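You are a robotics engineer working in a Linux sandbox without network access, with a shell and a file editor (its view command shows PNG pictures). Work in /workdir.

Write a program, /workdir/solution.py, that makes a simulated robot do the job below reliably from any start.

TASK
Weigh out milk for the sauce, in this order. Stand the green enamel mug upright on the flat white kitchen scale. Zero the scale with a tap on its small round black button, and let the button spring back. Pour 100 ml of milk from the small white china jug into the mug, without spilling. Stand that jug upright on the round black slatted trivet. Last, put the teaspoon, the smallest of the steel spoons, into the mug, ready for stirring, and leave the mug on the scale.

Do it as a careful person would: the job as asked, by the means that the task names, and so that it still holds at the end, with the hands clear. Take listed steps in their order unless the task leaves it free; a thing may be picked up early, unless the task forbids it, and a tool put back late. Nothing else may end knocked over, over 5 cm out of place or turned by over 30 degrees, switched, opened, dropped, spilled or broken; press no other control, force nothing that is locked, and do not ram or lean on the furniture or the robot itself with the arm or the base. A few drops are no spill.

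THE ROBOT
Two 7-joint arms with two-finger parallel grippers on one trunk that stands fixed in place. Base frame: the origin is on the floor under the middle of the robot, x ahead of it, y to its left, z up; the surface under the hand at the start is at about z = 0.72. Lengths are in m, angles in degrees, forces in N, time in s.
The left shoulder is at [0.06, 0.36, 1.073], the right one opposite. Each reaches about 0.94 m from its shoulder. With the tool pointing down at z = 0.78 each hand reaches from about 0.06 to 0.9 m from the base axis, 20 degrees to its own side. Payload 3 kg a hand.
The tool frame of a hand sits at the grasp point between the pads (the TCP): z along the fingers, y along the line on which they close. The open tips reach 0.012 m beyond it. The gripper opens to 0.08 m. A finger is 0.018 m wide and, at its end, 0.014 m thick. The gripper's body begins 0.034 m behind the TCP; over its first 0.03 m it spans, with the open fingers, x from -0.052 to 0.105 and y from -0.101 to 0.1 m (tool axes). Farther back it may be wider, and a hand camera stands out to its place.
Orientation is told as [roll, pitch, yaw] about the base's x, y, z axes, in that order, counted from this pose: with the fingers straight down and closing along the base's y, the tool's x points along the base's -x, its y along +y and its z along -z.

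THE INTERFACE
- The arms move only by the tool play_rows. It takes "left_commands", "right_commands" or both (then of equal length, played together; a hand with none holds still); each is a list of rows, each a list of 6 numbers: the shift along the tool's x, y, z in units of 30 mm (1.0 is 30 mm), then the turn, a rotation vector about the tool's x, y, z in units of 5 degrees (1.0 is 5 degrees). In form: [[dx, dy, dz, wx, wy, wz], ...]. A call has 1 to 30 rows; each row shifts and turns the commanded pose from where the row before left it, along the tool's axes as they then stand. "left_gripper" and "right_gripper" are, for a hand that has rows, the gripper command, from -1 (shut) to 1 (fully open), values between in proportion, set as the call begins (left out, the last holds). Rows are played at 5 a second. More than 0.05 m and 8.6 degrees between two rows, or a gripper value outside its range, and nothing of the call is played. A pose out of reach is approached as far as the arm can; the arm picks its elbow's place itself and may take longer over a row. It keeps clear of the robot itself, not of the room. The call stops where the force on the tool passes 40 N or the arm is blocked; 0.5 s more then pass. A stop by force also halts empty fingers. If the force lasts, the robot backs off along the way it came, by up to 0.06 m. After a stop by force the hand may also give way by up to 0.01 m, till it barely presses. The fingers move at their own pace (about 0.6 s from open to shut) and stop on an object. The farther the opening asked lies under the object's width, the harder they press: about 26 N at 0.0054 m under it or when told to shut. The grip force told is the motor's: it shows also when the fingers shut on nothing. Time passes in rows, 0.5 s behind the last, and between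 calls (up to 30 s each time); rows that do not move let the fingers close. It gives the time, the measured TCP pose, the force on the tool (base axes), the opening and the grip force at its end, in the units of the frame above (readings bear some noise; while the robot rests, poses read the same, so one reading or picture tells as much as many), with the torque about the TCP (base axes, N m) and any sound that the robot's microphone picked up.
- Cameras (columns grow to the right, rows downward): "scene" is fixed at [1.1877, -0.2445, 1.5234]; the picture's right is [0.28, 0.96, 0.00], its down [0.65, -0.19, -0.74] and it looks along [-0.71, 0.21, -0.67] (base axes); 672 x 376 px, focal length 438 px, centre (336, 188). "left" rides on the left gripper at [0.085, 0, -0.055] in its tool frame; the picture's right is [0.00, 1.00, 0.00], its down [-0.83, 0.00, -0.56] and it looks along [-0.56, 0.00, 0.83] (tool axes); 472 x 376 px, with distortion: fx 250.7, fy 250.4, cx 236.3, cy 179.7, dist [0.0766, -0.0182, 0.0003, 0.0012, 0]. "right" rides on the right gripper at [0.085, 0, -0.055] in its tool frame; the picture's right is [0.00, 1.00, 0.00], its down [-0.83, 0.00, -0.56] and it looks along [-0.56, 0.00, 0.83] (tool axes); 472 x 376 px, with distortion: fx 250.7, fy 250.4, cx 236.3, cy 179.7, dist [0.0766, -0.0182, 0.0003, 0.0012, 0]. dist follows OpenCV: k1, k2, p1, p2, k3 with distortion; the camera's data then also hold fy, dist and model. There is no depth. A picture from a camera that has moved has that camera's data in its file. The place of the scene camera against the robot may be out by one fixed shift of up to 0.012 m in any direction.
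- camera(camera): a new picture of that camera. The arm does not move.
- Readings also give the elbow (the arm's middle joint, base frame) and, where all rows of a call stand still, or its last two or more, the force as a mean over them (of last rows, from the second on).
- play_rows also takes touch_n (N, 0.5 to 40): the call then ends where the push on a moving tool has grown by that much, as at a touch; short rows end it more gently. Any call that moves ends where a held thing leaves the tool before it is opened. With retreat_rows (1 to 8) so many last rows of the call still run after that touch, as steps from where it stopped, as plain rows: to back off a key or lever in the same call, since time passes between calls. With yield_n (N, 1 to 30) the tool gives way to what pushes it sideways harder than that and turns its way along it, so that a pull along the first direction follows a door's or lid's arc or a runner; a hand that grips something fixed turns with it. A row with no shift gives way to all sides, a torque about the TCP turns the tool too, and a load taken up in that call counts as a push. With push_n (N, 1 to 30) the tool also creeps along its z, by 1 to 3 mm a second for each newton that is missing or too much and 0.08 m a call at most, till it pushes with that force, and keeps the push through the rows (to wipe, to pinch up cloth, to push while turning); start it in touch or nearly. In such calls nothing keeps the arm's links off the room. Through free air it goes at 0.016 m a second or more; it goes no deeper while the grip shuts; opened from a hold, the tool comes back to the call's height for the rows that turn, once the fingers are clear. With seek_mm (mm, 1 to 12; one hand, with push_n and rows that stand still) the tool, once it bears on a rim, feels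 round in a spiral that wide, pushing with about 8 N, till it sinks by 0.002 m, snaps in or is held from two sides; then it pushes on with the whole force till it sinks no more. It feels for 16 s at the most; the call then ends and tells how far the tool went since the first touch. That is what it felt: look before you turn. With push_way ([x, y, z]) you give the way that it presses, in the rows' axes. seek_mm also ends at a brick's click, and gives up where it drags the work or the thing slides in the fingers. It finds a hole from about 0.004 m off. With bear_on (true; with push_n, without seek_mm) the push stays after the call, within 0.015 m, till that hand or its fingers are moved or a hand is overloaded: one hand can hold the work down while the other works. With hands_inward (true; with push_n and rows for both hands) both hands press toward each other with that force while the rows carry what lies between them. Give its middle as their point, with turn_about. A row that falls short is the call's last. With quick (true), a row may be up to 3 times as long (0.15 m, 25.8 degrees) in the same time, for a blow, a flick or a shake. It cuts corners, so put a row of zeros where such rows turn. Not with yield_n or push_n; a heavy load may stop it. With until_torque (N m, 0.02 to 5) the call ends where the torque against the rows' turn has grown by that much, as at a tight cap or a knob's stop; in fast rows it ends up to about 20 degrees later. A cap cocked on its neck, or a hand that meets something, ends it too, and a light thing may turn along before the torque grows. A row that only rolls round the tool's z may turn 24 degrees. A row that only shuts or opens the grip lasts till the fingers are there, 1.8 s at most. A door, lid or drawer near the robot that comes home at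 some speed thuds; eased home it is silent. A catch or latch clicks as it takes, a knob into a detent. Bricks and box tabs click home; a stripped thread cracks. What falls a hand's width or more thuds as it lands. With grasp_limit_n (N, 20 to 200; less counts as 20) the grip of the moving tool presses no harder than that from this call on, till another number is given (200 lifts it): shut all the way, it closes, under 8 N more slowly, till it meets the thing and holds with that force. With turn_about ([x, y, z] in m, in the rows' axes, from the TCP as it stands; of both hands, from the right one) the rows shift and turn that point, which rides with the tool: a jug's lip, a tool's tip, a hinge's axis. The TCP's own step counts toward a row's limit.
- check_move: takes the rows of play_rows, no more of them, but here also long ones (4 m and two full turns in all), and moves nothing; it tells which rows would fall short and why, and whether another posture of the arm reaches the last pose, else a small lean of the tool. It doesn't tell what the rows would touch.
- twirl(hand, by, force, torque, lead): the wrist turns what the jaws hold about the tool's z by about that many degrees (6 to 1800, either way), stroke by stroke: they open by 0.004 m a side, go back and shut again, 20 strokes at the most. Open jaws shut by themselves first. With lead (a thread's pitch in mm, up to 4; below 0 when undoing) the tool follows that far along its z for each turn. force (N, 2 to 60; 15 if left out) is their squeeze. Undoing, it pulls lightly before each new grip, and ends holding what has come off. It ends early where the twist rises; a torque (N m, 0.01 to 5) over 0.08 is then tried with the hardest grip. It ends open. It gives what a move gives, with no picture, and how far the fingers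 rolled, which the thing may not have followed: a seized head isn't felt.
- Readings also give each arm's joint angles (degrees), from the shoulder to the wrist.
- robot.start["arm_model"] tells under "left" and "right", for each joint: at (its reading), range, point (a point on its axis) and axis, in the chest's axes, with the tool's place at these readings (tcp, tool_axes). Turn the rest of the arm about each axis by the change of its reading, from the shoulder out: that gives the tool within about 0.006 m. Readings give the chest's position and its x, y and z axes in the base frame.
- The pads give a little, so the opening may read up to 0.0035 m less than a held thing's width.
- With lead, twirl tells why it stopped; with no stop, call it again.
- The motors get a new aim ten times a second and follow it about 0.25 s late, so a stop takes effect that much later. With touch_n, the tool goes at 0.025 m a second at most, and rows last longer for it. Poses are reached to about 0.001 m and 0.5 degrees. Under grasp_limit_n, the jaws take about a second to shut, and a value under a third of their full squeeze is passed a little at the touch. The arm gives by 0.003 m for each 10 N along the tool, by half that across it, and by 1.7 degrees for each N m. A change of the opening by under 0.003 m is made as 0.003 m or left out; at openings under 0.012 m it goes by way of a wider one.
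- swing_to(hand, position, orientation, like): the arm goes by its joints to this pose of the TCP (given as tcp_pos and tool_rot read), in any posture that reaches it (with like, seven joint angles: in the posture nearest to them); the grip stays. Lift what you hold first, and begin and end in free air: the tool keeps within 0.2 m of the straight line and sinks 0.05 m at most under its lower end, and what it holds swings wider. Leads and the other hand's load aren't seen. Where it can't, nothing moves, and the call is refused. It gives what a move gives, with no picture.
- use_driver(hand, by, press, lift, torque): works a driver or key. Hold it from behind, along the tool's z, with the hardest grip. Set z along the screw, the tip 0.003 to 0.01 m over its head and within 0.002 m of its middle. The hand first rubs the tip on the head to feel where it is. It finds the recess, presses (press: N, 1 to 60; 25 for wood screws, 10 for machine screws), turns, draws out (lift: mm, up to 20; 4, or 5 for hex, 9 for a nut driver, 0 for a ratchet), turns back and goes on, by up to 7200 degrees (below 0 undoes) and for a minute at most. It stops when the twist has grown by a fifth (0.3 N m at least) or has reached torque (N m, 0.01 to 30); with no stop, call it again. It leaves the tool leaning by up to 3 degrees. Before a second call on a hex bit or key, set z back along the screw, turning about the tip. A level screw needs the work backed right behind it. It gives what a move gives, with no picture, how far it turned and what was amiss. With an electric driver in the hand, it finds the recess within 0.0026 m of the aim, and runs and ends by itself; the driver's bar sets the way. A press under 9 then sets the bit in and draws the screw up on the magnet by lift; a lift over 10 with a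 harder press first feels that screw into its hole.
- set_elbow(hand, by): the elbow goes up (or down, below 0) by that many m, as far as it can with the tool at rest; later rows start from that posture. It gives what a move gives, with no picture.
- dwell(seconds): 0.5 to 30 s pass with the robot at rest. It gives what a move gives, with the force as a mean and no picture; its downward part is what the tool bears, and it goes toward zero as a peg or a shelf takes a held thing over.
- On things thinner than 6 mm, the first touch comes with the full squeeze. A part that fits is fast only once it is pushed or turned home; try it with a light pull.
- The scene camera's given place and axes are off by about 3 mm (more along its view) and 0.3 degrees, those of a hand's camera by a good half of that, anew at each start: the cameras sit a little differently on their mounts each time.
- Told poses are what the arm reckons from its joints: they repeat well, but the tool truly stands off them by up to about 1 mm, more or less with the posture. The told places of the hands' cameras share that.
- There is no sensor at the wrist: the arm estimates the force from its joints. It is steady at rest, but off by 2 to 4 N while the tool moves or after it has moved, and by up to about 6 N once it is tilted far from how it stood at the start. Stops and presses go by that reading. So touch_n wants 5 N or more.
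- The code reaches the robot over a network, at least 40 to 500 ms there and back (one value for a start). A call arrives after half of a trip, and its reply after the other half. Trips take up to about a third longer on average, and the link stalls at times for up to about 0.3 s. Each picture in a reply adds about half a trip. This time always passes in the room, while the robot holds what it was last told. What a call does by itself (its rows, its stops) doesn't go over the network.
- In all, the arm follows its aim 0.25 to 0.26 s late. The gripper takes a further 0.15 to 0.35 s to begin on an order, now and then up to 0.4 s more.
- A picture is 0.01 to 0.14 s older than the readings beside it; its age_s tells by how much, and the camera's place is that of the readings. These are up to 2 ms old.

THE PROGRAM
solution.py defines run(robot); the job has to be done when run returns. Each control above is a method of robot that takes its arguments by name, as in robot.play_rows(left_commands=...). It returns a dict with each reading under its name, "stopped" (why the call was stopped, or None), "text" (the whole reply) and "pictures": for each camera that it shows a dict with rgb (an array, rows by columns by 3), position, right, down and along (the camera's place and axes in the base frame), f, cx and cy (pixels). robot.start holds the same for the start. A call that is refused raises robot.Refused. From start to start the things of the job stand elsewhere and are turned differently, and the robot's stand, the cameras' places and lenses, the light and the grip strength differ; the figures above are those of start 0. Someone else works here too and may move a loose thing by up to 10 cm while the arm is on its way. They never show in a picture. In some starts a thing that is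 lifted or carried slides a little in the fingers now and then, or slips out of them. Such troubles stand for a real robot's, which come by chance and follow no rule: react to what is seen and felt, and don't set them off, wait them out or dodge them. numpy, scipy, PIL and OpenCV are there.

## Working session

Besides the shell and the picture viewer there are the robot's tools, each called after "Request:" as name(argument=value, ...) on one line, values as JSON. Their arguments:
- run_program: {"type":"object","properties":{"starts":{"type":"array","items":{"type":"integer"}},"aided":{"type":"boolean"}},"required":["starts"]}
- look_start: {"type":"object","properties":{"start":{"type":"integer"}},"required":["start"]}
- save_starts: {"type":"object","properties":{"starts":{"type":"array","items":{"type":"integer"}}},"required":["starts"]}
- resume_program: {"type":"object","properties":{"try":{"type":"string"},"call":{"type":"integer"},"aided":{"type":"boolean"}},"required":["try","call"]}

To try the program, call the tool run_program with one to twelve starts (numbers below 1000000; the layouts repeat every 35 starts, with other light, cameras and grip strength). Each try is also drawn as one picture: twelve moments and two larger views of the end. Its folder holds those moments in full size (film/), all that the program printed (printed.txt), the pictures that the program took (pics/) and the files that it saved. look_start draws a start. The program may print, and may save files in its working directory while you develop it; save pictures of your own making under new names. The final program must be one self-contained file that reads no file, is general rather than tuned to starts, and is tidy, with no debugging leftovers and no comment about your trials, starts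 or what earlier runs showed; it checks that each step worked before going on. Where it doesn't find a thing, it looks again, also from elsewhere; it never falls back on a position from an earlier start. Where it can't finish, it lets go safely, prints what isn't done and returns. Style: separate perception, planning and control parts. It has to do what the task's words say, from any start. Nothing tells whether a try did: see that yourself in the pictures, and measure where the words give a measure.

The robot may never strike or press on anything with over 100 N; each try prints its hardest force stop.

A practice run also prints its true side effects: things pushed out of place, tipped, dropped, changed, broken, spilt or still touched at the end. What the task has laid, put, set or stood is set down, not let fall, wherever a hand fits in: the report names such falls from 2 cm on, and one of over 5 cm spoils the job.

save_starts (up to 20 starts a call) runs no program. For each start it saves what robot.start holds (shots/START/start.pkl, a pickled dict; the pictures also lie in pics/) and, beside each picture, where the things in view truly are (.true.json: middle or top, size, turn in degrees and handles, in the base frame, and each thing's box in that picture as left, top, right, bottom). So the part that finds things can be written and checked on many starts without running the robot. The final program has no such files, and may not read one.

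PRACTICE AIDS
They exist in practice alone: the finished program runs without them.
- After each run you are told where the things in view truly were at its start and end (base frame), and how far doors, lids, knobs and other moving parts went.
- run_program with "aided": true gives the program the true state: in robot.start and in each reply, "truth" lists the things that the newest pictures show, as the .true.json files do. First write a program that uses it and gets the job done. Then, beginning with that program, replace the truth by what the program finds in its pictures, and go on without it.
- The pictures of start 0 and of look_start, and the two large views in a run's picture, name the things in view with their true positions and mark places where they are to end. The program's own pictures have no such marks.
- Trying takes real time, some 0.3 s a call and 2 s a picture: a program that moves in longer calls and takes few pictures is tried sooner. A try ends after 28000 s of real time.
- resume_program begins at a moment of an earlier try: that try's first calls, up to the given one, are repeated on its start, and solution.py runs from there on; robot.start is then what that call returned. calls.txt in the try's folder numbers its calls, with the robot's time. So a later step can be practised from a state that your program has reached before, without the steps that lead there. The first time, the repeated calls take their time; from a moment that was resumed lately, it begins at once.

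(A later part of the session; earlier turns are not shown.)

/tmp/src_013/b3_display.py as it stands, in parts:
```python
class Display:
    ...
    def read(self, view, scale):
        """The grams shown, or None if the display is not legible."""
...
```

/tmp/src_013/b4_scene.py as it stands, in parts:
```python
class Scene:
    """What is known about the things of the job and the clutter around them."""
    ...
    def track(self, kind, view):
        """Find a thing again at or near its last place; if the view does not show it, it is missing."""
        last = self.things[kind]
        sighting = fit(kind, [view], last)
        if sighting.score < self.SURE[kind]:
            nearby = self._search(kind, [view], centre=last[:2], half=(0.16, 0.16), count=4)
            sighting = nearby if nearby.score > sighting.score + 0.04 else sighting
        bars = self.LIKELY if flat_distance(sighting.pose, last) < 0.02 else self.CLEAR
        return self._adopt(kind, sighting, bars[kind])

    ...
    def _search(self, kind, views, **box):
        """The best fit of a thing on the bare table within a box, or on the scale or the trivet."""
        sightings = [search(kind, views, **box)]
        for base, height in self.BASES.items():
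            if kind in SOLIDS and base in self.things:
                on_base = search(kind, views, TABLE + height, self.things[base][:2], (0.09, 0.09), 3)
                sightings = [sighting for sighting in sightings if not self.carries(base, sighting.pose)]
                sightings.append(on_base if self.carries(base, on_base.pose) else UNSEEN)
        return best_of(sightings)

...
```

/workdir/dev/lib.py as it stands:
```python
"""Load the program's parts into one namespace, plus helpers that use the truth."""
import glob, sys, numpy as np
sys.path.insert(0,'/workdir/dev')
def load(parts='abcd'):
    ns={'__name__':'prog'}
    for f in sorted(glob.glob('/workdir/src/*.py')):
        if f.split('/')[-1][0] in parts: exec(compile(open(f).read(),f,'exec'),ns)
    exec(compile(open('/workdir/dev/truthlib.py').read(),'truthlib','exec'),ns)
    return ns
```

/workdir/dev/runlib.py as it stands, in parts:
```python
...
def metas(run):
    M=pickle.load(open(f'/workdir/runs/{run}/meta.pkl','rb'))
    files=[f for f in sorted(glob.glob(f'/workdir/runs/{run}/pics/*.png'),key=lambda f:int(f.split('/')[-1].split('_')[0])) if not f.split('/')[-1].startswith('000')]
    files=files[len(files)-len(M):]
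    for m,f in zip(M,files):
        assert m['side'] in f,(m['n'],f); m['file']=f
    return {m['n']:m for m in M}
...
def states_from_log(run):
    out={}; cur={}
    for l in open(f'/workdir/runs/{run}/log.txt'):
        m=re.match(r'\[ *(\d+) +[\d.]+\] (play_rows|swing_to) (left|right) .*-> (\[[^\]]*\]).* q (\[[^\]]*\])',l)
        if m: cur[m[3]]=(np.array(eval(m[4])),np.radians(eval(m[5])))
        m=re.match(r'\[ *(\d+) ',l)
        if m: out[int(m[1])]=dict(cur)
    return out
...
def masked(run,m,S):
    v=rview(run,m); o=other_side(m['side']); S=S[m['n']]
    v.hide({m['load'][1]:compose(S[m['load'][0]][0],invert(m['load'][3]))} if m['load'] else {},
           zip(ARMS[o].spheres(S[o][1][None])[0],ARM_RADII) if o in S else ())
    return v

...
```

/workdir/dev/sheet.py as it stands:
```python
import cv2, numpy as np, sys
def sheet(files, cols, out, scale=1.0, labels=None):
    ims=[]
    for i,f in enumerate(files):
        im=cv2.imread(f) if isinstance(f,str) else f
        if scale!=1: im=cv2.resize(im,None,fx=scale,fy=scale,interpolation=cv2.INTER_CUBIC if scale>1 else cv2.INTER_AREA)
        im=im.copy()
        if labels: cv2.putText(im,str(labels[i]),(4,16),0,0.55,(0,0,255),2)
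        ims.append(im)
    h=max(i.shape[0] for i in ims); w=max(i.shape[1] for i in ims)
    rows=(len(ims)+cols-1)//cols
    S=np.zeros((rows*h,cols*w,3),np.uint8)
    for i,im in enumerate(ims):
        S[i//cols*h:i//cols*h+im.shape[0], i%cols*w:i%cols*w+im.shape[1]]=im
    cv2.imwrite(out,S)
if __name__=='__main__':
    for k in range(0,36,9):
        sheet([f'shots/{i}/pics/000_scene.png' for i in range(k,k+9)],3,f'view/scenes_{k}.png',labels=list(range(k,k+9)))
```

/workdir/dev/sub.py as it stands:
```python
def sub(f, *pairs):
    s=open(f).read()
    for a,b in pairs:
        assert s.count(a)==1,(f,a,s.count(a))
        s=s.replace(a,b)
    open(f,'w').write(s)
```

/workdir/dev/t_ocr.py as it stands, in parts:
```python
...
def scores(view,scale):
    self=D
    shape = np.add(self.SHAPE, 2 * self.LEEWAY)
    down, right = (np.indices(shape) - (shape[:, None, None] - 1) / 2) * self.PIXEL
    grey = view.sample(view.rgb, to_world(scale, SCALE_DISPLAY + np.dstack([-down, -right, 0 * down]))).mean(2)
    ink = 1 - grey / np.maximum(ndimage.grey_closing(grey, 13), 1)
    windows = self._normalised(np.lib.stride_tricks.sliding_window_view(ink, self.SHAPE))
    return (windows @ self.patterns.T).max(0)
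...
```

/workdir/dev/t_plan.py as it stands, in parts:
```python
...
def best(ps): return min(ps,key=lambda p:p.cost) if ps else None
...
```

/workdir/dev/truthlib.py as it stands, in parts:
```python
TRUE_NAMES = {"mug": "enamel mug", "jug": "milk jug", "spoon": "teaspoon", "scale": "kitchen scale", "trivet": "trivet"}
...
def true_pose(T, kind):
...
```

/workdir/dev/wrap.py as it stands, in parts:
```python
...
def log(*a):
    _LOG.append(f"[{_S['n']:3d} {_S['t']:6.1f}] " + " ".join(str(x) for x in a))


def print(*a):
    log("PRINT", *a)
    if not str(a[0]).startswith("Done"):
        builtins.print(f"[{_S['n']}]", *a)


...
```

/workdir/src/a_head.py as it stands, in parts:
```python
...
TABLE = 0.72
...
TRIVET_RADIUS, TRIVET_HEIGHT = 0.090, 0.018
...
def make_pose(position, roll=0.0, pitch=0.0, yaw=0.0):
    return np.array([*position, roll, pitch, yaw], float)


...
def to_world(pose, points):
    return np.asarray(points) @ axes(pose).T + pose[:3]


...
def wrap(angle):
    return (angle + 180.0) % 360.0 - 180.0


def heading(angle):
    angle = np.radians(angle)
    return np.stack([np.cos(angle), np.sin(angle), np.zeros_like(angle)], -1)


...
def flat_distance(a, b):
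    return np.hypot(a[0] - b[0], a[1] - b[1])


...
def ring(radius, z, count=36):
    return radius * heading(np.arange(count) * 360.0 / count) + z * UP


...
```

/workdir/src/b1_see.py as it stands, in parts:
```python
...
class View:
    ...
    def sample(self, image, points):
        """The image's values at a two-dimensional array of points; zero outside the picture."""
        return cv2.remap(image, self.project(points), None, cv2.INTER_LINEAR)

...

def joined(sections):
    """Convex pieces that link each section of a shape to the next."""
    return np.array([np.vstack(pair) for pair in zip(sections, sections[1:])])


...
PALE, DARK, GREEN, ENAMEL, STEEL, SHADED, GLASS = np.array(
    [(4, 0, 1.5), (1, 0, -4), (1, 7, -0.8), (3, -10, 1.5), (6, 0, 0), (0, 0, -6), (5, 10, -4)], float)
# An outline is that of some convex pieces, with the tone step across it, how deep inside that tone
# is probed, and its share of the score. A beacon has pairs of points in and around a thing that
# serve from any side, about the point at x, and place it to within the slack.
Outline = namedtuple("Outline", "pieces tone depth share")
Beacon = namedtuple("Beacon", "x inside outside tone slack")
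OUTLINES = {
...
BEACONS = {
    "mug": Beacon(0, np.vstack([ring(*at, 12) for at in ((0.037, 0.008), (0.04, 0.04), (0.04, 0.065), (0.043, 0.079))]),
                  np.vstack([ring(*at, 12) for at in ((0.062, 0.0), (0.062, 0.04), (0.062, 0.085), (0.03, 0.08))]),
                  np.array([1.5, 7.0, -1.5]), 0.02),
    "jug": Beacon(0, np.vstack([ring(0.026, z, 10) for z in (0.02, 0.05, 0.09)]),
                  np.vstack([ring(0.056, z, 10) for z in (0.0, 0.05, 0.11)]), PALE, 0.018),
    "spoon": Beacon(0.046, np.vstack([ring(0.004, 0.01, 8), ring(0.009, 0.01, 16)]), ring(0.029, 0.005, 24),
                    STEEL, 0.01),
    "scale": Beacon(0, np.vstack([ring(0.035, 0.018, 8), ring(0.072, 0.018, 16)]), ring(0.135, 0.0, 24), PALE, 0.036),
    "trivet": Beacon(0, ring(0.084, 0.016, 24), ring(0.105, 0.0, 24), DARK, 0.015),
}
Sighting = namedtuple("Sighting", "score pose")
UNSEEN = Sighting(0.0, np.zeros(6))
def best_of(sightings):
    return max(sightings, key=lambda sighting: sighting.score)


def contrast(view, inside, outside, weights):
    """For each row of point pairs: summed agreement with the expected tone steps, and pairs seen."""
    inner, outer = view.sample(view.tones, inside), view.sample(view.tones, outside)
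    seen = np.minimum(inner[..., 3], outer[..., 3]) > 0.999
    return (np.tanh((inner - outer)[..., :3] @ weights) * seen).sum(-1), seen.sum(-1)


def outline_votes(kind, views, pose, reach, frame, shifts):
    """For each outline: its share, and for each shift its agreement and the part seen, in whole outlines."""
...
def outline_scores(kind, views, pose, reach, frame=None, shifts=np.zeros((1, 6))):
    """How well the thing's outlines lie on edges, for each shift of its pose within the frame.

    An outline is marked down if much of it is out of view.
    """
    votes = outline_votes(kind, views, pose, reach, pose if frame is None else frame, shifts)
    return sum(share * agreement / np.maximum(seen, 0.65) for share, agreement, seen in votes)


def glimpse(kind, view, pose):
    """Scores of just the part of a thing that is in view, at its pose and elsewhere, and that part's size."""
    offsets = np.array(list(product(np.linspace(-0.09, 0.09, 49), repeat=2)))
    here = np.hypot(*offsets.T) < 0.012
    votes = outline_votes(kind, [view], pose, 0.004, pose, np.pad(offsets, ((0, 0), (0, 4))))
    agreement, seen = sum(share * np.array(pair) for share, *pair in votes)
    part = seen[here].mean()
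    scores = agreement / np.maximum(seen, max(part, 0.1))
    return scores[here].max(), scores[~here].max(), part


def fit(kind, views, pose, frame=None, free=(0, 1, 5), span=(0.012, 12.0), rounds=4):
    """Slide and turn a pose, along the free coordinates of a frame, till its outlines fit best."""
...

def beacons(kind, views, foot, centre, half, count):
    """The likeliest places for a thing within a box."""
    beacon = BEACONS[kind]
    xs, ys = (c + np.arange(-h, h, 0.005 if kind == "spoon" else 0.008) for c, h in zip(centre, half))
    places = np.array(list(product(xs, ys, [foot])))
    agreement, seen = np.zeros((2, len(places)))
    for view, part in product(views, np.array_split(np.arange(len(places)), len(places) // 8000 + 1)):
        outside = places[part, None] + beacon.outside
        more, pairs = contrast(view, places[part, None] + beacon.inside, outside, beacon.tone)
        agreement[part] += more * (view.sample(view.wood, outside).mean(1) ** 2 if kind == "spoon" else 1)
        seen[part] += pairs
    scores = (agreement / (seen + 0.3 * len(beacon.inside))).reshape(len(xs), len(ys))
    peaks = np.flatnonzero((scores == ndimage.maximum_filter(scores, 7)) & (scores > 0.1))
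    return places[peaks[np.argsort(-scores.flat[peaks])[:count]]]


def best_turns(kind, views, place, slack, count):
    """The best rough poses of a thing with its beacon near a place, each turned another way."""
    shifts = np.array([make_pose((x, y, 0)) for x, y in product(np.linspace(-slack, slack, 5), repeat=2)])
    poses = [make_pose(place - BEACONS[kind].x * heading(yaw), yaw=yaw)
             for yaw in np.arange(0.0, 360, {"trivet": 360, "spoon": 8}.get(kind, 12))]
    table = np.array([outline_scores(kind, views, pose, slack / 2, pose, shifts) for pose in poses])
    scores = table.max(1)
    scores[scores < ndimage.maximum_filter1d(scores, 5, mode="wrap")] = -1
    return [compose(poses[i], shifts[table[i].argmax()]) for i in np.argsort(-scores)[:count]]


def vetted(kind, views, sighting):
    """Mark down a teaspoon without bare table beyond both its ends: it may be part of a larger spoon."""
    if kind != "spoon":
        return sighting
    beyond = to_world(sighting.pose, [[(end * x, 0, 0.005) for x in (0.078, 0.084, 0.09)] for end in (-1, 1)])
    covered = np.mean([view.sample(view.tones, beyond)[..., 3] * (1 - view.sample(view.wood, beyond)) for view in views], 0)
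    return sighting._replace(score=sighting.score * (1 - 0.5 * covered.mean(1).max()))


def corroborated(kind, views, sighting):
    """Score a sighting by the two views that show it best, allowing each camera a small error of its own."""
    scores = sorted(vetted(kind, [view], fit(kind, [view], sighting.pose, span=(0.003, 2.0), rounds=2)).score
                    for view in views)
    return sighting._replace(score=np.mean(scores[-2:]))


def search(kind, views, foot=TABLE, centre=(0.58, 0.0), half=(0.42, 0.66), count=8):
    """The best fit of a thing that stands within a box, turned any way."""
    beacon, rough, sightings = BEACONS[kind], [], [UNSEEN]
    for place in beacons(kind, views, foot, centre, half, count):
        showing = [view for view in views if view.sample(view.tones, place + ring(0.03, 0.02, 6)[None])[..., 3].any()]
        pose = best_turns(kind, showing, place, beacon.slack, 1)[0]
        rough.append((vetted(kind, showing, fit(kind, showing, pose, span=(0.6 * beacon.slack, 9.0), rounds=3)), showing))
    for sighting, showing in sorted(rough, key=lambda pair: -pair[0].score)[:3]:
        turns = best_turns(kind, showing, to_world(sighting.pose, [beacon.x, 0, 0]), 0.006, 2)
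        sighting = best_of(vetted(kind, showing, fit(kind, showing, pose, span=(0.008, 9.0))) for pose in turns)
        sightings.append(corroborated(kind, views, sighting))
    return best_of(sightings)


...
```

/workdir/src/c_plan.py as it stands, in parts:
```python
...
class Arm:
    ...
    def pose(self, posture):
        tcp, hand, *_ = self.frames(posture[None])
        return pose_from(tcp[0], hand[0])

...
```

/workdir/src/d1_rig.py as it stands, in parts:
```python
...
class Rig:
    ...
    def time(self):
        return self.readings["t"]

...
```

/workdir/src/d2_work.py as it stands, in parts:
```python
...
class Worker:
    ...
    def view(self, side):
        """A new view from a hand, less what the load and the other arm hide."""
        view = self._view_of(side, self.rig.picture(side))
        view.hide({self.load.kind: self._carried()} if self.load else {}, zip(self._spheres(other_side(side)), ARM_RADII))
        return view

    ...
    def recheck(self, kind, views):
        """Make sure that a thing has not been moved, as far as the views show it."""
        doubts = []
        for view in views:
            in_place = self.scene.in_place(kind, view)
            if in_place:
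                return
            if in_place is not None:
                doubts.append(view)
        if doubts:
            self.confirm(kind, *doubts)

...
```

```bash
cd /workdir/dev; python - <<'E'
from sub import sub
sub("../src/b1_see.py",
('''def vetted(kind, views, sighting):
    """Mark down a teaspoon without bare table beyond both its ends: it may be part of a larger spoon."""
    if kind != "spoon":
        return sighting
    beyond = to_world(sighting.pose, [[(end * x, 0, 0.005) for x in (0.078, 0.084, 0.09)] for end in (-1, 1)])
    covered = np.mean([view.sample(view.tones, beyond)[..., 3] * (1 - view.sample(view.wood, beyond)) for view in views], 0)
    return sighting._replace(score=sighting.score * (1 - 0.5 * covered.mean(1).max()))
''','''def vetted(kind, views, sighting):
    """Mark down look-alikes: a teaspoon whose steel goes on past an end, a trivet without bare table around it."""
    doubts = [0.0] * len(views)
    if kind == "spoon":
        inside, *sides = (to_world(sighting.pose, [[(end * x, y, 0.005) for x in (0.078, 0.084, 0.09)] for end in (-1, 1)])
                          for y in (0, -0.025, 0.025))
        doubts = [np.min([contrast(view, inside, side, STEEL)[0] for side in sides], 0).max() / 3 for view in views]
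    if kind == "trivet":
        around = to_world(sighting.pose, ring(TRIVET_RADIUS + 0.015, 0.01)[None])
        doubts = [(view.sample(view.tones, around)[..., 3] * (1 - view.sample(view.wood, around))).mean() for view in views]
    return sighting._replace(score=sighting.score * (1 - 0.5 * max(0, np.mean(doubts))))


def refit(kind, view, pose):
    """The fit of a thing at about its place, turned as before unless another way fits clearly better."""
    kept = best_of(fit(kind, [view], pose, span=span) for span in ((0.012, 12.0), (0.003, 3.0)))
    turn = best_turns(kind, [view], to_world(kept.pose, [BEACONS[kind].x, 0, 0]), 0.004, 1)[0]
    turned = fit(kind, [view], turn, span=(0.004, 9.0))
    return vetted(kind, [view], turned if turned.score > kept.score + 0.04 else kept)
'''))
sub("../src/b4_scene.py",("sighting = fit(kind, [view], last)","sighting = refit(kind, view, last)"))
E
cat > t_track.py <<'E'
"""Track benchmark: t_track.py kind shift_mm every runs..."""
from runlib import *
import time
kind,shift,every=sys.argv[1],float(sys.argv[2])/1000,int(sys.argv[3])
rng=np.random.default_rng(0); res=[]; k=0
for pat in sys.argv[4:]:
  for d in sorted(glob.glob(f'/workdir/runs/{pat}*')):
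    run=d.split('/')[-1]; M=metas(run); S=states_from_log(run); L=open(d+'/log.txt').read()
    seen={int(n) for n in re.findall(r'\[ *(\d+) +[\d.]+\] +SEE '+kind,L)}
    for n,m in M.items():
        t=m['truth'].get(TRUE_NAMES[kind])
        if n not in seen or t is None or len(m['things'])<5 or (m['load'] and m['load'][1]==kind) or (kind!='trivet' and 'foot_top_z' not in t): continue
        if kind in('mug','jug') and t.get('tilt',0)>3: continue
        k+=1
        if k%every: continue
        p=true_pose(m['truth'],kind)
        if kind=='spoon': p[2]=TABLE if p[2]<0.73 else p[2]
        v=masked(run,m,S); part=sum(s*x for s,_,x in outline_votes(kind,[v],p,0.002,p,np.zeros((1,6))))[0]
        sc=Scene(); sc.missing=[]; sc.things.update(m['things'])
        sc.things[kind]=p+np.r_[shift*heading(rng.uniform(0,360)),0,0,rng.uniform(-1,1)*(3 if shift<0.01 else 180)]
        got=[]; ad=sc._adopt
        sc._adopt=lambda k_,s,b:(got.append(s),ad(k_,s,b))[1]
        t0=time.time(); ok=sc.track(kind,v); s=got[0]
        e=flat_distance(s.pose,p)*1000; a=0 if kind=='trivet' else abs(wrap(s.pose[5]-p[5]))
        slant=np.degrees(np.arctan2(flat_distance(v.origin,p),v.origin[2]-p[2]-0.04))
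        bad=(not ok) or e>7 or a>12
        res.append((bad,ok,s.score,time.time()-t0))
        if bad: print(run,n,'ok' if ok else 'LOST',f'score {s.score:.2f} e {e:.0f} a {a:.0f} part {part:.2f} slant {slant:.0f} z {p[2]:.3f} true {refit(kind,v,p).score:.2f}',flush=True)
r=np.array(res,float); print(kind,len(r),'bad',r[:,0].sum(),'scores',np.percentile(r[r[:,0]==0,2],(0,5,25,50)).round(2),'t',r[:,3].mean().round(1))
E
export OMP_NUM_THREADS=1; (python t_track.py mug 2 2 014 > /tmp/a.txt 2>&1 &) ; python t_track.py mug 50 3 014; cat /tmp/a.txt
```

```text
014_start37 44 LOST score 0.29 e 1 a 54 part 0.25 slant 51 z 0.738 true 0.29
014_start38 41 LOST score 0.40 e 2 a 127 part 0.48 slant 31 z 0.738 true 0.39
014_start40 38 LOST score 0.21 e 155 a 131 part 1.00 slant 19 z 0.738 true 0.60
014_start40 50 LOST score 0.20 e 148 a 179 part 1.00 slant 19 z 0.738 true 0.60
014_start40 67 LOST score 0.23 e 174 a 167 part 1.00 slant 19 z 0.738 true 0.60
014_start40 178 LOST score 0.21 e 172 a 161 part 1.00 slant 20 z 0.738 true 0.63
014_start40 200 LOST score 0.24 e 176 a 42 part 1.00 slant 19 z 0.738 true 0.61
014_start40 232 LOST score 0.23 e 172 a 117 part 1.00 slant 19 z 0.738 true 0.62
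014_start40 254 LOST score 0.23 e 175 a 45 part 1.00 slant 19 z 0.738 true 0.61
014_start41 54 LOST score 0.24 e 174 a 120 part 1.00 slant 18 z 0.738 true 0.60
014_start41 66 LOST score 0.22 e 170 a 38 part 1.00 slant 18 z 0.738 true 0.59
014_start41 83 LOST score 0.26 e 177 a 31 part 1.00 slant 18 z 0.738 true 0.57
014_start41 228 LOST score 0.26 e 178 a 43 part 1.00 slant 18 z 0.738 true 0.57
014_start41 287 LOST score 0.18 e 142 a 2 part 1.00 slant 18 z 0.738 true 0.58
014_start50 239 LOST score 0.25 e 172 a 125 part 1.00 slant 20 z 0.738 true 0.58
014_start52 40 LOST score 0.26 e 172 a 176 part 1.00 slant 19 z 0.738 true 0.53
014_start52 52 LOST score 0.25 e 171 a 36 part 1.00 slant 19 z 0.738 true 0.53
014_start52 69 LOST score 0.22 e 169 a 91 part 1.00 slant 19 z 0.738 true 0.53
014_start52 81 LOST score 0.23 e 172 a 176 part 1.00 slant 19 z 0.738 true 0.53
014_start52 317 LOST score 0.22 e 169 a 91 part 1.00 slant 19 z 0.738 true 0.55
014_start58 44 LOST score 0.25 e 176 a 112 part 1.00 slant 20 z 0.738 true 0.60
014_start58 225 LOST score 0.24 e 175 a 113 part 1.00 slant 20 z 0.738 true 0.62
014_start60 62 LOST score 0.25 e 162 a 65 part 1.00 slant 20 z 0.738 true 0.57
014_start60 74 LOST score 0.24 e 177 a 110 part 1.00 slant 20 z 0.738 true 0.57
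014_start60 91 LOST score 0.25 e 176 a 111 part 1.00 slant 21 z 0.738 true 0.57
014_start60 103 LOST score 0.03 e 56 a 24 part 1.00 slant 20 z 0.738 true 0.58
014_start60 115 LOST score 0.26 e 176 a 48 part 1.00 slant 20 z 0.738 true 0.59
014_start60 127 LOST score 0.17 e 145 a 173 part 1.00 slant 19 z 0.738 true 0.58
014_start60 314 LOST score 0.23 e 176 a 111 part 1.00 slant 20 z 0.738 true 0.52
014_start62 52 LOST score 0.33 e 1 a 120 part 0.27 slant 56 z 0.738 true 0.33
014_start68 17 ok score 0.67 e 3 a 117 part 0.84 slant 40 z 0.720 true 0.69
mug 73 bad 31.0 scores [0.48 0.51 0.55 0.58] t 3.4
014_start37 44 LOST score 0.30 e 1 a 114 part 0.25 slant 51 z 0.738 true 0.29
014_start40 55 LOST score 0.33 e 3 a 73 part 0.28 slant 51 z 0.738 true 0.33
014_start41 71 LOST score 0.27 e 4 a 120 part 0.24 slant 51 z 0.738 true 0.23
014_start50 64 LOST score 0.34 e 0 a 3 part 0.37 slant 35 z 0.738 true 0.34
014_start55 43 LOST score 0.28 e 2 a 3 part 0.31 slant 29 z 0.738 true 0.28
014_start68 44 LOST score 0.27 e 4 a 85 part 0.25 slant 51 z 0.738 true 0.24
mug 109 bad 6.0 scores [0.4  0.49 0.55 0.58] t 0.8
numpy/_core/fromnumeric.py:3860: RuntimeWarning: Mean of empty slice.
  return _methods._mean(a, axis=axis, dtype=dtype,
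numpy/_core/_methods.py:144: RuntimeWarning: invalid value encountered in scalar divide
  ret = ret.dtype.type(ret / rcount)
```

```bash
cd /workdir/dev; python - <<'E'
from sub import sub
sub("../src/b1_see.py",
('''    An outline is marked down if much of it is out of view.
    """
    votes = outline_votes(kind, views, pose, reach, pose if frame is None else frame, shifts)
    return sum(share * agreement / np.maximum(seen, 0.65) for share, agreement, seen in votes)
''','''    An outline is marked down if much of it is out of view. None counts against the fit at a wide
    reach, where its probes may pass over a thin rim.
    """
    votes = outline_votes(kind, views, pose, reach, pose if frame is None else frame, shifts)
    least = 0 if reach > 0.002 else -1
    return sum(share * np.maximum(least, agreement / np.maximum(seen, 0.65)) for share, agreement, seen in votes)
'''),
('''    doubts = [0.0] * len(views)
    if kind == "spoon":''','''    doubts = []
    if kind == "spoon":'''),
("(1 - 0.5 * max(0, np.mean(doubts)))","(1 - 0.5 * max(0, sum(doubts)) / max(1, len(views)))"))
E
export OMP_NUM_THREADS=1; (python t_track.py mug 70 4 013 012 > /tmp/a.txt 2>&1 &) ; python t_track.py mug 50 3 014; cat /tmp/a.txt
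```

```text
014_start37 44 LOST score 0.29 e 1 a 54 part 0.25 slant 51 z 0.738 true 0.29
014_start38 41 LOST score 0.40 e 2 a 127 part 0.48 slant 31 z 0.738 true 0.39
014_start40 67 LOST score 0.22 e 174 a 167 part 1.00 slant 19 z 0.738 true 0.60
014_start40 178 LOST score 0.23 e 172 a 125 part 1.00 slant 20 z 0.738 true 0.63
014_start40 200 LOST score 0.25 e 176 a 42 part 1.00 slant 19 z 0.738 true 0.61
014_start40 232 LOST score 0.23 e 172 a 117 part 1.00 slant 19 z 0.738 true 0.62
014_start40 254 LOST score 0.23 e 175 a 45 part 1.00 slant 19 z 0.738 true 0.61
014_start41 54 LOST score 0.25 e 174 a 120 part 1.00 slant 18 z 0.738 true 0.59
014_start41 66 LOST score 0.22 e 170 a 39 part 1.00 slant 18 z 0.738 true 0.59
014_start41 83 LOST score 0.26 e 177 a 31 part 1.00 slant 18 z 0.738 true 0.57
014_start41 228 LOST score 0.26 e 178 a 43 part 1.00 slant 18 z 0.738 true 0.57
014_start41 287 LOST score 0.17 e 142 a 1 part 1.00 slant 18 z 0.738 true 0.58
014_start50 239 LOST score 0.26 e 172 a 125 part 1.00 slant 20 z 0.738 true 0.58
014_start52 40 LOST score 0.25 e 172 a 176 part 1.00 slant 19 z 0.738 true 0.52
014_start52 52 LOST score 0.25 e 171 a 36 part 1.00 slant 19 z 0.738 true 0.53
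014_start52 69 LOST score 0.22 e 169 a 91 part 1.00 slant 19 z 0.738 true 0.53
014_start52 81 LOST score 0.23 e 172 a 176 part 1.00 slant 19 z 0.738 true 0.53
014_start58 44 LOST score 0.24 e 177 a 112 part 1.00 slant 20 z 0.738 true 0.60
014_start58 225 LOST score 0.23 e 175 a 113 part 1.00 slant 20 z 0.738 true 0.62
014_start60 62 LOST score 0.25 e 162 a 66 part 1.00 slant 20 z 0.738 true 0.57
014_start60 74 LOST score 0.25 e 177 a 110 part 1.00 slant 20 z 0.738 true 0.57
014_start60 91 LOST score 0.25 e 173 a 114 part 1.00 slant 21 z 0.738 true 0.58
014_start60 103 LOST score 0.03 e 56 a 25 part 1.00 slant 20 z 0.738 true 0.58
014_start60 115 LOST score 0.25 e 176 a 48 part 1.00 slant 20 z 0.738 true 0.59
014_start60 127 LOST score 0.15 e 14 a 13 part 1.00 slant 19 z 0.738 true 0.58
014_start60 314 LOST score 0.23 e 177 a 111 part 1.00 slant 20 z 0.738 true 0.52
014_start62 52 LOST score 0.33 e 1 a 120 part 0.27 slant 56 z 0.738 true 0.33
014_start68 17 ok score 0.67 e 3 a 117 part 0.84 slant 40 z 0.720 true 0.69
mug 73 bad 28.0 scores [0.48 0.52 0.55 0.58] t 3.3
013_start40 47 LOST score 0.24 e 174 a 124 part 1.00 slant 20 z 0.738 true 0.62
013_start40 72 LOST score 0.23 e 175 a 163 part 1.00 slant 20 z 0.738 true 0.63
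013_start40 200 LOST score 0.20 e 99 a 25 part 1.00 slant 20 z 0.738 true 0.63
013_start50 42 LOST score 0.11 e 192 a 119 part 1.00 slant 11 z 0.720 true 0.62
013_start52 63 LOST score 0.20 e 169 a 169 part 1.00 slant 19 z 0.738 true 0.53
013_start52 212 LOST score 0.19 e 170 a 169 part 1.00 slant 19 z 0.738 true 0.54
013_start52 261 LOST score 0.23 e 172 a 38 part 1.00 slant 19 z 0.738 true 0.53
013_start52 295 LOST score 0.11 e 76 a 141 part 1.00 slant 19 z 0.738 true 0.54
013_start58 15 ok score 0.69 e 1 a 27 part 0.84 slant 39 z 0.720 true 0.67
013_start60 13 ok score 0.66 e 2 a 173 part 1.00 slant 29 z 0.720 true 0.70
013_start60 42 LOST score 0.15 e 141 a 3 part 1.00 slant 20 z 0.738 true 0.59
013_start60 63 LOST score 0.16 e 70 a 161 part 1.00 slant 20 z 0.738 true 0.59
013_start60 196 LOST score 0.19 e 150 a 60 part 1.00 slant 20 z 0.738 true 0.61
012_start0 15 ok score 0.71 e 2 a 155 part 0.84 slant 39 z 0.720 true 0.73
012_start0 44 LOST score 0.14 e 67 a 136 part 0.06 slant 47 z 0.738 true 0.09
012_start13 52 LOST score 0.22 e 174 a 119 part 1.00 slant 19 z 0.738 true 0.59
012_start13 77 LOST score 0.24 e 176 a 137 part 1.00 slant 19 z 0.738 true 0.58
012_start24 53 LOST score 0.22 e 168 a 43 part 1.00 slant 18 z 0.738 true 0.60
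012_start24 78 LOST score 0.27 e 175 a 50 part 1.00 slant 19 z 0.738 true 0.60
012_start24 197 LOST score 0.13 e 74 a 14 part 1.00 slant 19 z 0.738 true 0.61
012_start9 15 ok score 0.72 e 4 a 125 part 0.85 slant 41 z 0.720 true 0.72
mug 56 bad 21.0 scores [0.51 0.52 0.56 0.6 ] t 3.3
```

```bash
cd /workdir/dev; cat > t_m.py <<'E'
from runlib import *
for run,n in (('014_start60',62),('014_start40',67),('014_start52',40),('014_start41',54),('013_start50',42),('013_start52',295)):
    M=metas(run); S=states_from_log(run); m=M[n]; v=masked(run,m,S); p=true_pose(m['truth'],'mug'); b=BEACONS['mug']
    pl=beacons('mug',[v],p[2],m['things']['scale'][:2] if p[2]>0.73 else p[:2],(0.09,0.09),3)
    inn,out=v.sample(v.tones,(p[:3]+b.inside)[None])[0],v.sample(v.tones,(p[:3]+b.outside)[None])[0]
    print(run,n,'cands',((pl-p[:3])*1000).round()[:,:2].tolist(),'at truth',np.tanh((inn-out)[:,:3]@b.tone).reshape(4,12).mean(1).round(2))
    print('   in',inn[:,:3].reshape(4,12,3).mean(1).round(2).tolist(),'out',out[:,:3].reshape(4,12,3).mean(1).round(2).tolist())
    for q in pl:
        t=best_turns('mug',[v],q,b.slack,1)[0]; f=fit('mug',[v],t,span=(0.6*b.slack,9),rounds=3); print('    ',((t-p)*1000).round()[:2],((f.pose-p)*1000).round()[:2],round(f.score,2))
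E
python t_m.py
```

```text
014_start60 62 cands [[0.0, 15.0], [-56.0, 87.0]] at truth [ 0.52  0.41 -0.04 -0.04]
   in [[0.10000000149011612, -0.05000000074505806, 4.619999885559082], [0.10999999940395355, -0.05000000074505806, 4.96999979019165], [0.12999999523162842, -0.05000000074505806, 5.079999923706055], [0.12999999523162842, -0.05999999865889549, 4.869999885559082]] out [[0.11999999731779099, -0.009999999776482582, 5.139999866485596], [0.14000000059604645, -0.009999999776482582, 5.25], [0.009999999776482582, -0.019999999552965164, 4.960000038146973], [0.10000000149011612, -0.05999999865889549, 4.809999942779541]]
     [ 5. 24.] [ 5. 23.] 0.12
     [-70.  85.] [-71.  87.] 0.13
014_start40 67 cands [[2.0, 8.0], [42.0, 0.0], [-22.0, 80.0]] at truth [0.4  0.23 0.19 0.42]
   in [[0.029999999329447746, -0.07000000029802322, 4.409999847412109], [0.07999999821186066, -0.05000000074505806, 4.809999942779541], [0.11999999731779099, -0.03999999910593033, 4.900000095367432], [0.1599999964237213, -0.07000000029802322, 4.420000076293945]] out [[0.10000000149011612, -0.05000000074505806, 4.949999809265137], [0.14000000059604645, -0.019999999552965164, 5.050000190734863], [-0.029999999329447746, -0.05000000074505806, 4.900000095367432], [0.029999999329447746, -0.05999999865889549, 4.679999828338623]]
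     [ 9. 21.] [ 7. 14.] 0.07
     [46. -9.] [43. -4.] 0.08
     [ 6. 73.] [ 5. 72.] 0.16
014_start52 40 cands [[2.0, 10.0], [10.0, 58.0], [50.0, -6.0]] at truth [ 0.46  0.22 -0.1   0.23]
   in [[0.029999999329447746, -0.07999999821186066, 4.550000190734863], [0.07999999821186066, -0.05999999865889549, 4.860000133514404], [0.10999999940395355, -0.05999999865889549, 4.960000038146973], [0.14000000059604645, -0.07000000029802322, 4.769999980926514]] out [[0.07999999821186066, -0.05999999865889549, 5.070000171661377], [0.12999999523162842, -0.029999999329447746, 5.110000133514404], [0.029999999329447746, -0.029999999329447746, 4.869999885559082], [0.019999999552965164, -0.07999999821186066, 4.730000019073486]]
     [13. 26.] [10. 18.] 0.11
     [10. 58.] [12. 70.] 0.14
     [ 49. -20.] [ 45. -26.] 0.08
014_start41 54 cands [[5.0, 16.0], [-51.0, 88.0], [53.0, -8.0]] at truth [0.57 0.35 0.05 0.28]
   in [[0.15000000596046448, -0.05000000074505806, 4.539999961853027], [0.17000000178813934, -0.05000000074505806, 4.929999828338623], [0.1899999976158142, -0.03999999910593033, 5.119999885559082], [0.20999999344348907, -0.05999999865889549, 4.659999847412109]] out [[0.1599999964237213, -0.009999999776482582, 5.130000114440918], [0.17000000178813934, -0.009999999776482582, 5.289999961853027], [-0.009999999776482582, -0.03999999910593033, 4.96999979019165], [0.15000000596046448, -0.05999999865889549, 4.800000190734863]]
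     [11. 24.] [12. 22.] 0.15
     [-79.  83.] [-70.  86.] 0.12
     [ 53. -18.] [ 45. -14.] 0.11
013_start50 42 cands [[6.0, -10.0], [14.0, 22.0]] at truth [ 0.51 -0.01  0.14 -0.02]
   in [[0.05999999865889549, -0.05999999865889549, 4.559999942779541], [0.09000000357627869, -0.05000000074505806, 4.940000057220459], [0.11999999731779099, -0.03999999910593033, 5.110000133514404], [0.009999999776482582, -0.029999999329447746, 4.809999942779541]] out [[-0.09000000357627869, -0.019999999552965164, 5.039999961853027], [-0.15000000596046448, 0.009999999776482582, 4.789999961853027], [-0.23999999463558197, -0.019999999552965164, 4.960000038146973], [0.03999999910593033, -0.05999999865889549, 4.690000057220459]]
     [ 0. -2.] [ 0. -2.] 0.51
     [ 1. -3.] [ 1. -2.] 0.52
013_start52 295 cands [[2.0, 10.0], [10.0, 58.0], [-22.0, 90.0]] at truth [0.09 0.28 0.06 0.21]
   in [[0.12999999523162842, -0.03999999910593033, 4.860000133514404], [0.12999999523162842, -0.03999999910593033, 4.829999923706055], [0.15000000596046448, -0.05000000074505806, 4.900000095367432], [0.1599999964237213, -0.07000000029802322, 4.639999866485596]] out [[0.15000000596046448, -0.019999999552965164, 4.900000095367432], [0.15000000596046448, -0.019999999552965164, 5.019999980926514], [0.0, -0.03999999910593033, 4.829999923706055], [0.15000000596046448, -0.03999999910593033, 4.889999866485596]]
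     [17. 34.] [10. 28.] 0.1
     [20. 32.] [17. 27.] 0.15
     [ 4. 80.] [11. 76.] 0.11
```

```bash
cd /workdir/dev; python - <<'E'
from sub import sub
sub("../src/b1_see.py",
('''    An outline is marked down if much of it is out of view. None counts against the fit at a wide
    reach, where its probes may pass over a thin rim.
    """
    votes = outline_votes(kind, views, pose, reach, pose if frame is None else frame, shifts)
    least = 0 if reach > 0.002 else -1
    return sum(share * np.maximum(least, agreement / np.maximum(seen, 0.65)) for share, agreement, seen in votes)
''','''    An outline is marked down if much of it is out of view.
    """
    votes = outline_votes(kind, views, pose, reach, pose if frame is None else frame, shifts)
    return sum(share * agreement / np.maximum(seen, 0.65) for share, agreement, seen in votes)
'''),
('''def best_turns(kind, views, place, slack, count):
    """The best rough poses of a thing with its beacon near a place, each turned another way."""
    shifts = np.array([make_pose((x, y, 0)) for x, y in product(np.linspace(-slack, slack, 5), repeat=2)])
''','''def level_shifts(half, count):
    return np.pad(list(product(np.linspace(-half, half, count), repeat=2)), ((0, 0), (0, 4)))


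def centred_mug(views, place):
    """Where near a place the mug fits best. From above little but its thin rim shows, so the scan is fine."""
    shifts = level_shifts(0.024, 21)
    return place + shifts[outline_scores("mug", views, make_pose(place), 0.002, None, shifts).argmax(), :3]


def best_turns(kind, views, place, slack, count):
    """The best rough poses of a thing with its beacon near a place, each turned another way."""
    shifts = level_shifts(slack, 5)
'''),
('''    offsets = np.array(list(product(np.linspace(-0.09, 0.09, 49), repeat=2)))
    here = np.hypot(*offsets.T) < 0.012
    votes = outline_votes(kind, [view], pose, 0.004, pose, np.pad(offsets, ((0, 0), (0, 4))))
''','''    shifts = level_shifts(0.09, 61)
    here = np.hypot(*shifts.T[:2]) < 0.012
    votes = outline_votes(kind, [view], pose, 0.002 if kind == "mug" else 0.004, pose, shifts)
'''),
('''        pose = best_turns(kind, showing, place, beacon.slack, 1)[0]
''','''        pose = best_turns(kind, showing, centred_mug(showing, place) if kind == "mug" else place, beacon.slack, 1)[0]
'''),
("np.array([1.5, 7.0, -1.5]), 0.02),","np.array([1.5, 7.0, -1.5]), 0.005),"),
("to_world(sighting.pose, [beacon.x, 0, 0]), 0.006, 2)","to_world(sighting.pose, [beacon.x, 0, 0]), 0.004, 2)"),
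("fit(kind, showing, pose, span=(0.008, 9.0))","fit(kind, showing, pose, span=(0.005, 9.0))"),
)
E
export OMP_NUM_THREADS=1; (python t_track.py mug 70 4 013 012 > /tmp/a.txt 2>&1 &) ; python t_track.py mug 50 3 014; cat /tmp/a.txt
```

```text
014_start37 44 LOST score 0.29 e 1 a 113 part 0.25 slant 51 z 0.738 true 0.29
014_start38 41 LOST score 0.40 e 2 a 127 part 0.48 slant 31 z 0.738 true 0.39
014_start41 66 LOST score 0.19 e 170 a 146 part 1.00 slant 18 z 0.738 true 0.59
014_start41 83 LOST score 0.23 e 178 a 85 part 1.00 slant 18 z 0.738 true 0.57
014_start41 228 LOST score 0.25 e 178 a 43 part 1.00 slant 18 z 0.738 true 0.57
014_start41 287 LOST score 0.17 e 142 a 11 part 1.00 slant 18 z 0.738 true 0.58
014_start52 17 ok score 0.69 e 1 a 82 part 0.83 slant 39 z 0.720 true 0.70
014_start62 52 LOST score 0.33 e 1 a 120 part 0.27 slant 56 z 0.738 true 0.33
014_start68 17 ok score 0.67 e 3 a 125 part 0.84 slant 40 z 0.720 true 0.69
mug 73 bad 9.0 scores [0.48 0.52 0.55 0.58] t 3.6
013_start50 42 LOST score 0.12 e 128 a 28 part 1.00 slant 11 z 0.720 true 0.62
013_start58 15 ok score 0.69 e 1 a 16 part 0.84 slant 39 z 0.720 true 0.67
013_start60 196 LOST score 0.16 e 94 a 60 part 1.00 slant 20 z 0.738 true 0.61
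012_start0 15 ok score 0.73 e 2 a 165 part 0.84 slant 39 z 0.720 true 0.73
012_start0 44 LOST score 0.14 e 67 a 89 part 0.06 slant 47 z 0.738 true 0.09
012_start9 15 ok score 0.72 e 4 a 134 part 0.85 slant 41 z 0.720 true 0.72
mug 56 bad 6.0 scores [0.51 0.53 0.56 0.6 ] t 3.4
```

```bash
cd /workdir/dev; sed -i "s/for run,n in (.*/for run,n in (('014_start41',66),('014_start41',83),('014_start41',287),('013_start50',42),('013_start60',196)):/; /print('   in'/d; s/t=best_turns('mug',\[v\],q,b.slack,1)/t=best_turns('mug',[v],centred_mug([v],q),b.slack,1)/; s/print(run,n,'cands'/print(run,n,p,m['things']['scale'],'cands'/" t_m.py; python t_m.py
```

```text
014_start41 66 [  0.6345   0.1954   0.738    0.       0.     122.    ] [ 0.6251  0.1959  0.72    0.     -0.      0.2078] cands [[5.0, 54.0], [45.0, -10.0], [-43.0, 86.0]] at truth [0.51 0.28 0.16 0.23]
     [ 4. 72.] [ 3. 74.] 0.13
     [45.  1.] [46.  2.] 0.12
     [-27.  96.] [-28.  95.] 0.1
014_start41 83 [  0.6345   0.1954   0.738    0.       0.     122.    ] [ 0.6251  0.1959  0.72    0.     -0.      0.2089] cands [[5.0, 54.0], [61.0, 14.0], [-59.0, 86.0]] at truth [0.43 0.21 0.1  0.26]
     [ 9. 62.] [ 9. 62.] 0.11
     [46.  4.] [47.  2.] 0.11
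     [-67.  78.] [-67.  77.] 0.09
014_start41 287 [  0.6345   0.1954   0.738    0.       0.     122.    ] [ 0.625   0.1961  0.72    0.     -0.      0.1705] cands [[5.0, 55.0], [77.0, 7.0], [-51.0, 79.0]] at truth [0.13 0.22 0.12 0.36]
     [ 6. 72.] [ 4. 73.] 0.12
     [99. 14.] [99. 14.] 0.14
     [-27.  95.] [-28.  95.] 0.1
013_start50 42 [  0.3488   0.232    0.72     0.       0.     -93.    ] [ 0.6788  0.1912  0.72    0.     -0.     -0.2638] cands [[6.0, -10.0], [14.0, 22.0]] at truth [ 0.51 -0.01  0.14 -0.02]
     [-0. -1.] [ 0. -2.] 0.51
     [-0. -2.] [ 0. -2.] 0.62
013_start60 196 [  0.64     0.1971   0.738    0.       0.     120.    ] [ 0.6264  0.1973  0.72    0.     -0.      0.2967] cands [[8.0, 46.0], [-40.0, 78.0], [72.0, 6.0]] at truth [0.19 0.25 0.1  0.09]
     [ 7. 68.] [ 7. 70.] 0.13
     [-35. 100.] [-35.  98.] 0.12
     [92. 18.] [92. 17.] 0.16
```

```bash
cd /workdir/dev; python - <<'E'
from sub import sub
sub("../src/b1_see.py",
('''def centred_mug(views, place):
    """Where near a place the mug fits best. From above little but its thin rim shows, so the scan is fine."""
    shifts = level_shifts(0.024, 21)
    return place + shifts[outline_scores("mug", views, make_pose(place), 0.002, None, shifts).argmax(), :3]


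''',''),
('''# is probed, and its share of the score. A beacon has pairs of points in and around a thing that
# serve from any side, about the point at x, and place it to within the slack.
''','''# is probed, and its share of the score. A beacon has pairs of points in and around a thing that
# serve from any side; tried on a grid of some spacing, it places the thing's anchor within the slack.
'''),
('"x inside outside tone slack"','"inside outside tone spacing slack"'),
('''    "mug": Beacon(0, np.vstack([ring(*at, 12) for at in ((0.037, 0.008), (0.04, 0.04), (0.04, 0.065), (0.043, 0.079))]),
                  np.vstack([ring(*at, 12) for at in ((0.062, 0.0), (0.062, 0.04), (0.062, 0.085), (0.03, 0.08))]),
                  np.array([1.5, 7.0, -1.5]), 0.005),
    "jug": Beacon(0, np.vstack([ring(0.026, z, 10) for z in (0.02, 0.05, 0.09)]),
                  np.vstack([ring(0.056, z, 10) for z in (0.0, 0.05, 0.11)]), PALE, 0.018),
    "spoon": Beacon(0.046, np.vstack([ring(0.004, 0.01, 8), ring(0.009, 0.01, 16)]), ring(0.029, 0.005, 24),
                    STEEL, 0.01),
    "scale": Beacon(0, np.vstack([ring(0.035, 0.018, 8), ring(0.072, 0.018, 16)]), ring(0.135, 0.0, 24), PALE, 0.036),
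    "trivet": Beacon(0, ring(0.084, 0.016, 24), ring(0.105, 0.0, 24), DARK, 0.015),
}
''','''    "mug": [Beacon(rings(12, (0.037, 0.008), (0.04, 0.04), (0.04, 0.065), (0.043, 0.079)),
                   rings(12, (0.062, 0.0), (0.062, 0.04), (0.062, 0.085), (0.03, 0.08)),
                   np.array([1.5, 7.0, -1.5]), 0.008, 0.02),
            Beacon(rings(12, (0.043, 0.079), (0.043, 0.079)), rings(12, (0.037, 0.08), (0.049, 0.08)),
                   SHADED / 2, 0.003, 0.004)],
    "jug": [Beacon(rings(10, (0.026, 0.02), (0.026, 0.05), (0.026, 0.09)),
                   rings(10, (0.056, 0.0), (0.056, 0.05), (0.056, 0.11)), PALE, 0.008, 0.018)],
    "spoon": [Beacon(rings(12, (0.005, 0.01), (0.009, 0.01)), ring(0.029, 0.005, 24), STEEL, 0.005, 0.01)],
    "scale": [Beacon(rings(12, (0.04, 0.018), (0.072, 0.018)), ring(0.135, 0.0, 24), PALE, 0.008, 0.036)],
    "trivet": [Beacon(ring(0.084, 0.016, 24), ring(0.105, 0.0, 24), DARK, 0.008, 0.015)],
}
ANCHORS = {kind: np.array([0.046 * (kind == "spoon"), 0, 0]) for kind in BEACONS}
'''),
('''def joined(sections):''','''def rings(count, *sections):
    return np.vstack([ring(radius, z, count) for radius, z in sections])


def joined(sections):'''),
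('''def beacons(kind, views, foot, centre, half, count):
    """The likeliest places for a thing within a box."""
    beacon = BEACONS[kind]
    xs, ys = (c + np.arange(-h, h, 0.005 if kind == "spoon" else 0.008) for c, h in zip(centre, half))
''','''def likely_places(kind, beacon, views, foot, centre, half):
    """The places within a box at which a beacon answers, the likeliest first."""
    xs, ys = (c + np.arange(-h, h, beacon.spacing) for c, h in zip(centre, half))
'''),
("np.argsort(-scores.flat[peaks])[:count]]]","np.argsort(-scores.flat[peaks])]]"),
('''with its beacon near a place''','''with its anchor near a place'''),
("make_pose(place - BEACONS[kind].x * heading(yaw), yaw=yaw)","make_pose(place - ANCHORS[kind][0] * heading(yaw), yaw=yaw)"),
("to_world(kept.pose, [BEACONS[kind].x, 0, 0])","to_world(kept.pose, ANCHORS[kind])"),
('''    beacon, rough, sightings = BEACONS[kind], [], [UNSEEN]
    for place in beacons(kind, views, foot, centre, half, count):
        showing = [view for view in views if view.sample(view.tones, place + ring(0.03, 0.02, 6)[None])[..., 3].any()]
        pose = best_turns(kind, showing, centred_mug(showing, place) if kind == "mug" else place, beacon.slack, 1)[0]
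        rough.append((vetted(kind, showing, fit(kind, showing, pose, span=(0.6 * beacon.slack, 9.0), rounds=3)), showing))
''','''    rough, sightings = [], [UNSEEN]
    for beacon in BEACONS[kind]:
        for place in likely_places(kind, beacon, views, foot, centre, half)[:count // len(BEACONS[kind])]:
            showing = [view for view in views if view.sample(view.tones, place + ring(0.03, 0.02, 6)[None])[..., 3].any()]
            pose = best_turns(kind, showing, place, beacon.slack, 1)[0]
            sighting = fit(kind, showing, pose, span=(0.6 * beacon.slack, 9.0), rounds=3)
            rough.append((vetted(kind, showing, sighting), showing))
'''),
("to_world(sighting.pose, [beacon.x, 0, 0]), 0.004, 2)","to_world(sighting.pose, ANCHORS[kind]), 0.004, 2)"),
)
sub("../src/b4_scene.py",("(0.09, 0.09), 3)","(0.09, 0.09), 4)"))
E
export OMP_NUM_THREADS=1; (python t_track.py mug 70 4 013 012 > /tmp/a.txt 2>&1 &) ; python t_track.py mug 50 3 014; cat /tmp/a.txt
```

```text
014_start37 44 LOST score 0.29 e 1 a 114 part 0.25 slant 51 z 0.738 true 0.29
014_start38 41 LOST score 0.41 e 2 a 127 part 0.48 slant 31 z 0.738 true 0.39
014_start62 52 LOST score 0.33 e 1 a 119 part 0.27 slant 56 z 0.738 true 0.33
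014_start68 17 ok score 0.67 e 3 a 125 part 0.84 slant 40 z 0.720 true 0.69
mug 73 bad 4.0 scores [0.48 0.52 0.55 0.58] t 3.9
013_start58 15 ok score 0.69 e 1 a 16 part 0.84 slant 39 z 0.720 true 0.67
012_start0 44 LOST score 0.18 e 84 a 147 part 0.06 slant 47 z 0.738 true 0.09
012_start0 74 ok score 0.52 e 0 a 159 part 1.00 slant 28 z 0.738 true 0.58
012_start13 52 LOST score 0.20 e 174 a 87 part 1.00 slant 19 z 0.738 true 0.59
012_start9 15 ok score 0.72 e 4 a 134 part 0.85 slant 41 z 0.720 true 0.72
mug 56 bad 5.0 scores [0.51 0.53 0.56 0.6 ] t 3.9
```

```bash
cd /workdir/dev; cat > t_inp2.py <<'E'
from runlib import *
import time
kind=sys.argv[1]; rng=np.random.default_rng(0); R=[]
for pat in sys.argv[2:]:
  for d in sorted(glob.glob(f'/workdir/runs/{pat}*')):
    run=d.split('/')[-1]; M=metas(run); S=states_from_log(run); L=open(d+'/log.txt').read()
    seen=sorted({int(n) for n in re.findall(r'\[ *(\d+) +[\d.]+\] +INPLACE '+kind,L)})
    seen=[n for i,n in enumerate(seen) if i==0 or n-seen[i-1]>8 or i%7==0]
    if kind=='mug': seen+=[n for n,m in M.items() if m['width']<0.001 and not m['load'] and n not in seen]
    for n in seen:
        m=M[n]; t=m['truth'].get(TRUE_NAMES[kind]); v=masked(run,m,S); p=m['things'][kind]
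        moved=t is not None and ('foot_top_z' in t or kind=='trivet') and flat_distance(true_pose(m['truth'],kind),p)>0.012
        t0=time.time(); g=glimpse(kind,v,p); dt=time.time()-t0
        g2=glimpse(kind,v,p+np.r_[rng.uniform(0.025,0.08)*heading(rng.uniform(0,360)),0,0,0])
        dec=lambda g: bool(g[0] > max(0.85 * Scene.LIKELY[kind], g[1] - 0.04)) if g[2] > 0.15 else None
        R.append((dec(g),moved,dec(g2),g[0],dt))
        if (dec(g) is False)!=moved and dec(g) is not None or dec(g2) or (dec(g) and not moved and (g[0]<0.38 or g[0]<g[1])): print(run,n,'tap' if m['width']<0.001 else '',moved,dec(g),np.round(g,2),'| shifted',dec(g2),np.round(g2,2),flush=True)
print(len(R),'none',sum(r[0] is None for r in R),'here',np.percentile([r[3] for r in R if r[0]],(0,5,50)).round(2),'t',np.mean([r[4] for r in R]).round(2))
E
export OMP_NUM_THREADS=1; (python t_inp2.py mug 013 > /tmp/a.txt 2>&1 &) ; python t_inp2.py mug 014; sleep 10; cat /tmp/a.txt
```

```text
014_start43 117 tap False False [0.27 0.09 0.51] | shifted None [0.05 0.24 0.13]
66 none 12 here [0.42 0.5  0.66] t 0.18
013_start52 55 tap False True [0.36 0.11 0.5 ] | shifted False [0.05 0.32 0.49]
013_start60 55 tap False False [0.25 0.11 0.4 ] | shifted None [0.04 0.16 0.14]
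45 none 7 here [0.36 0.42 0.68] t 0.19
```

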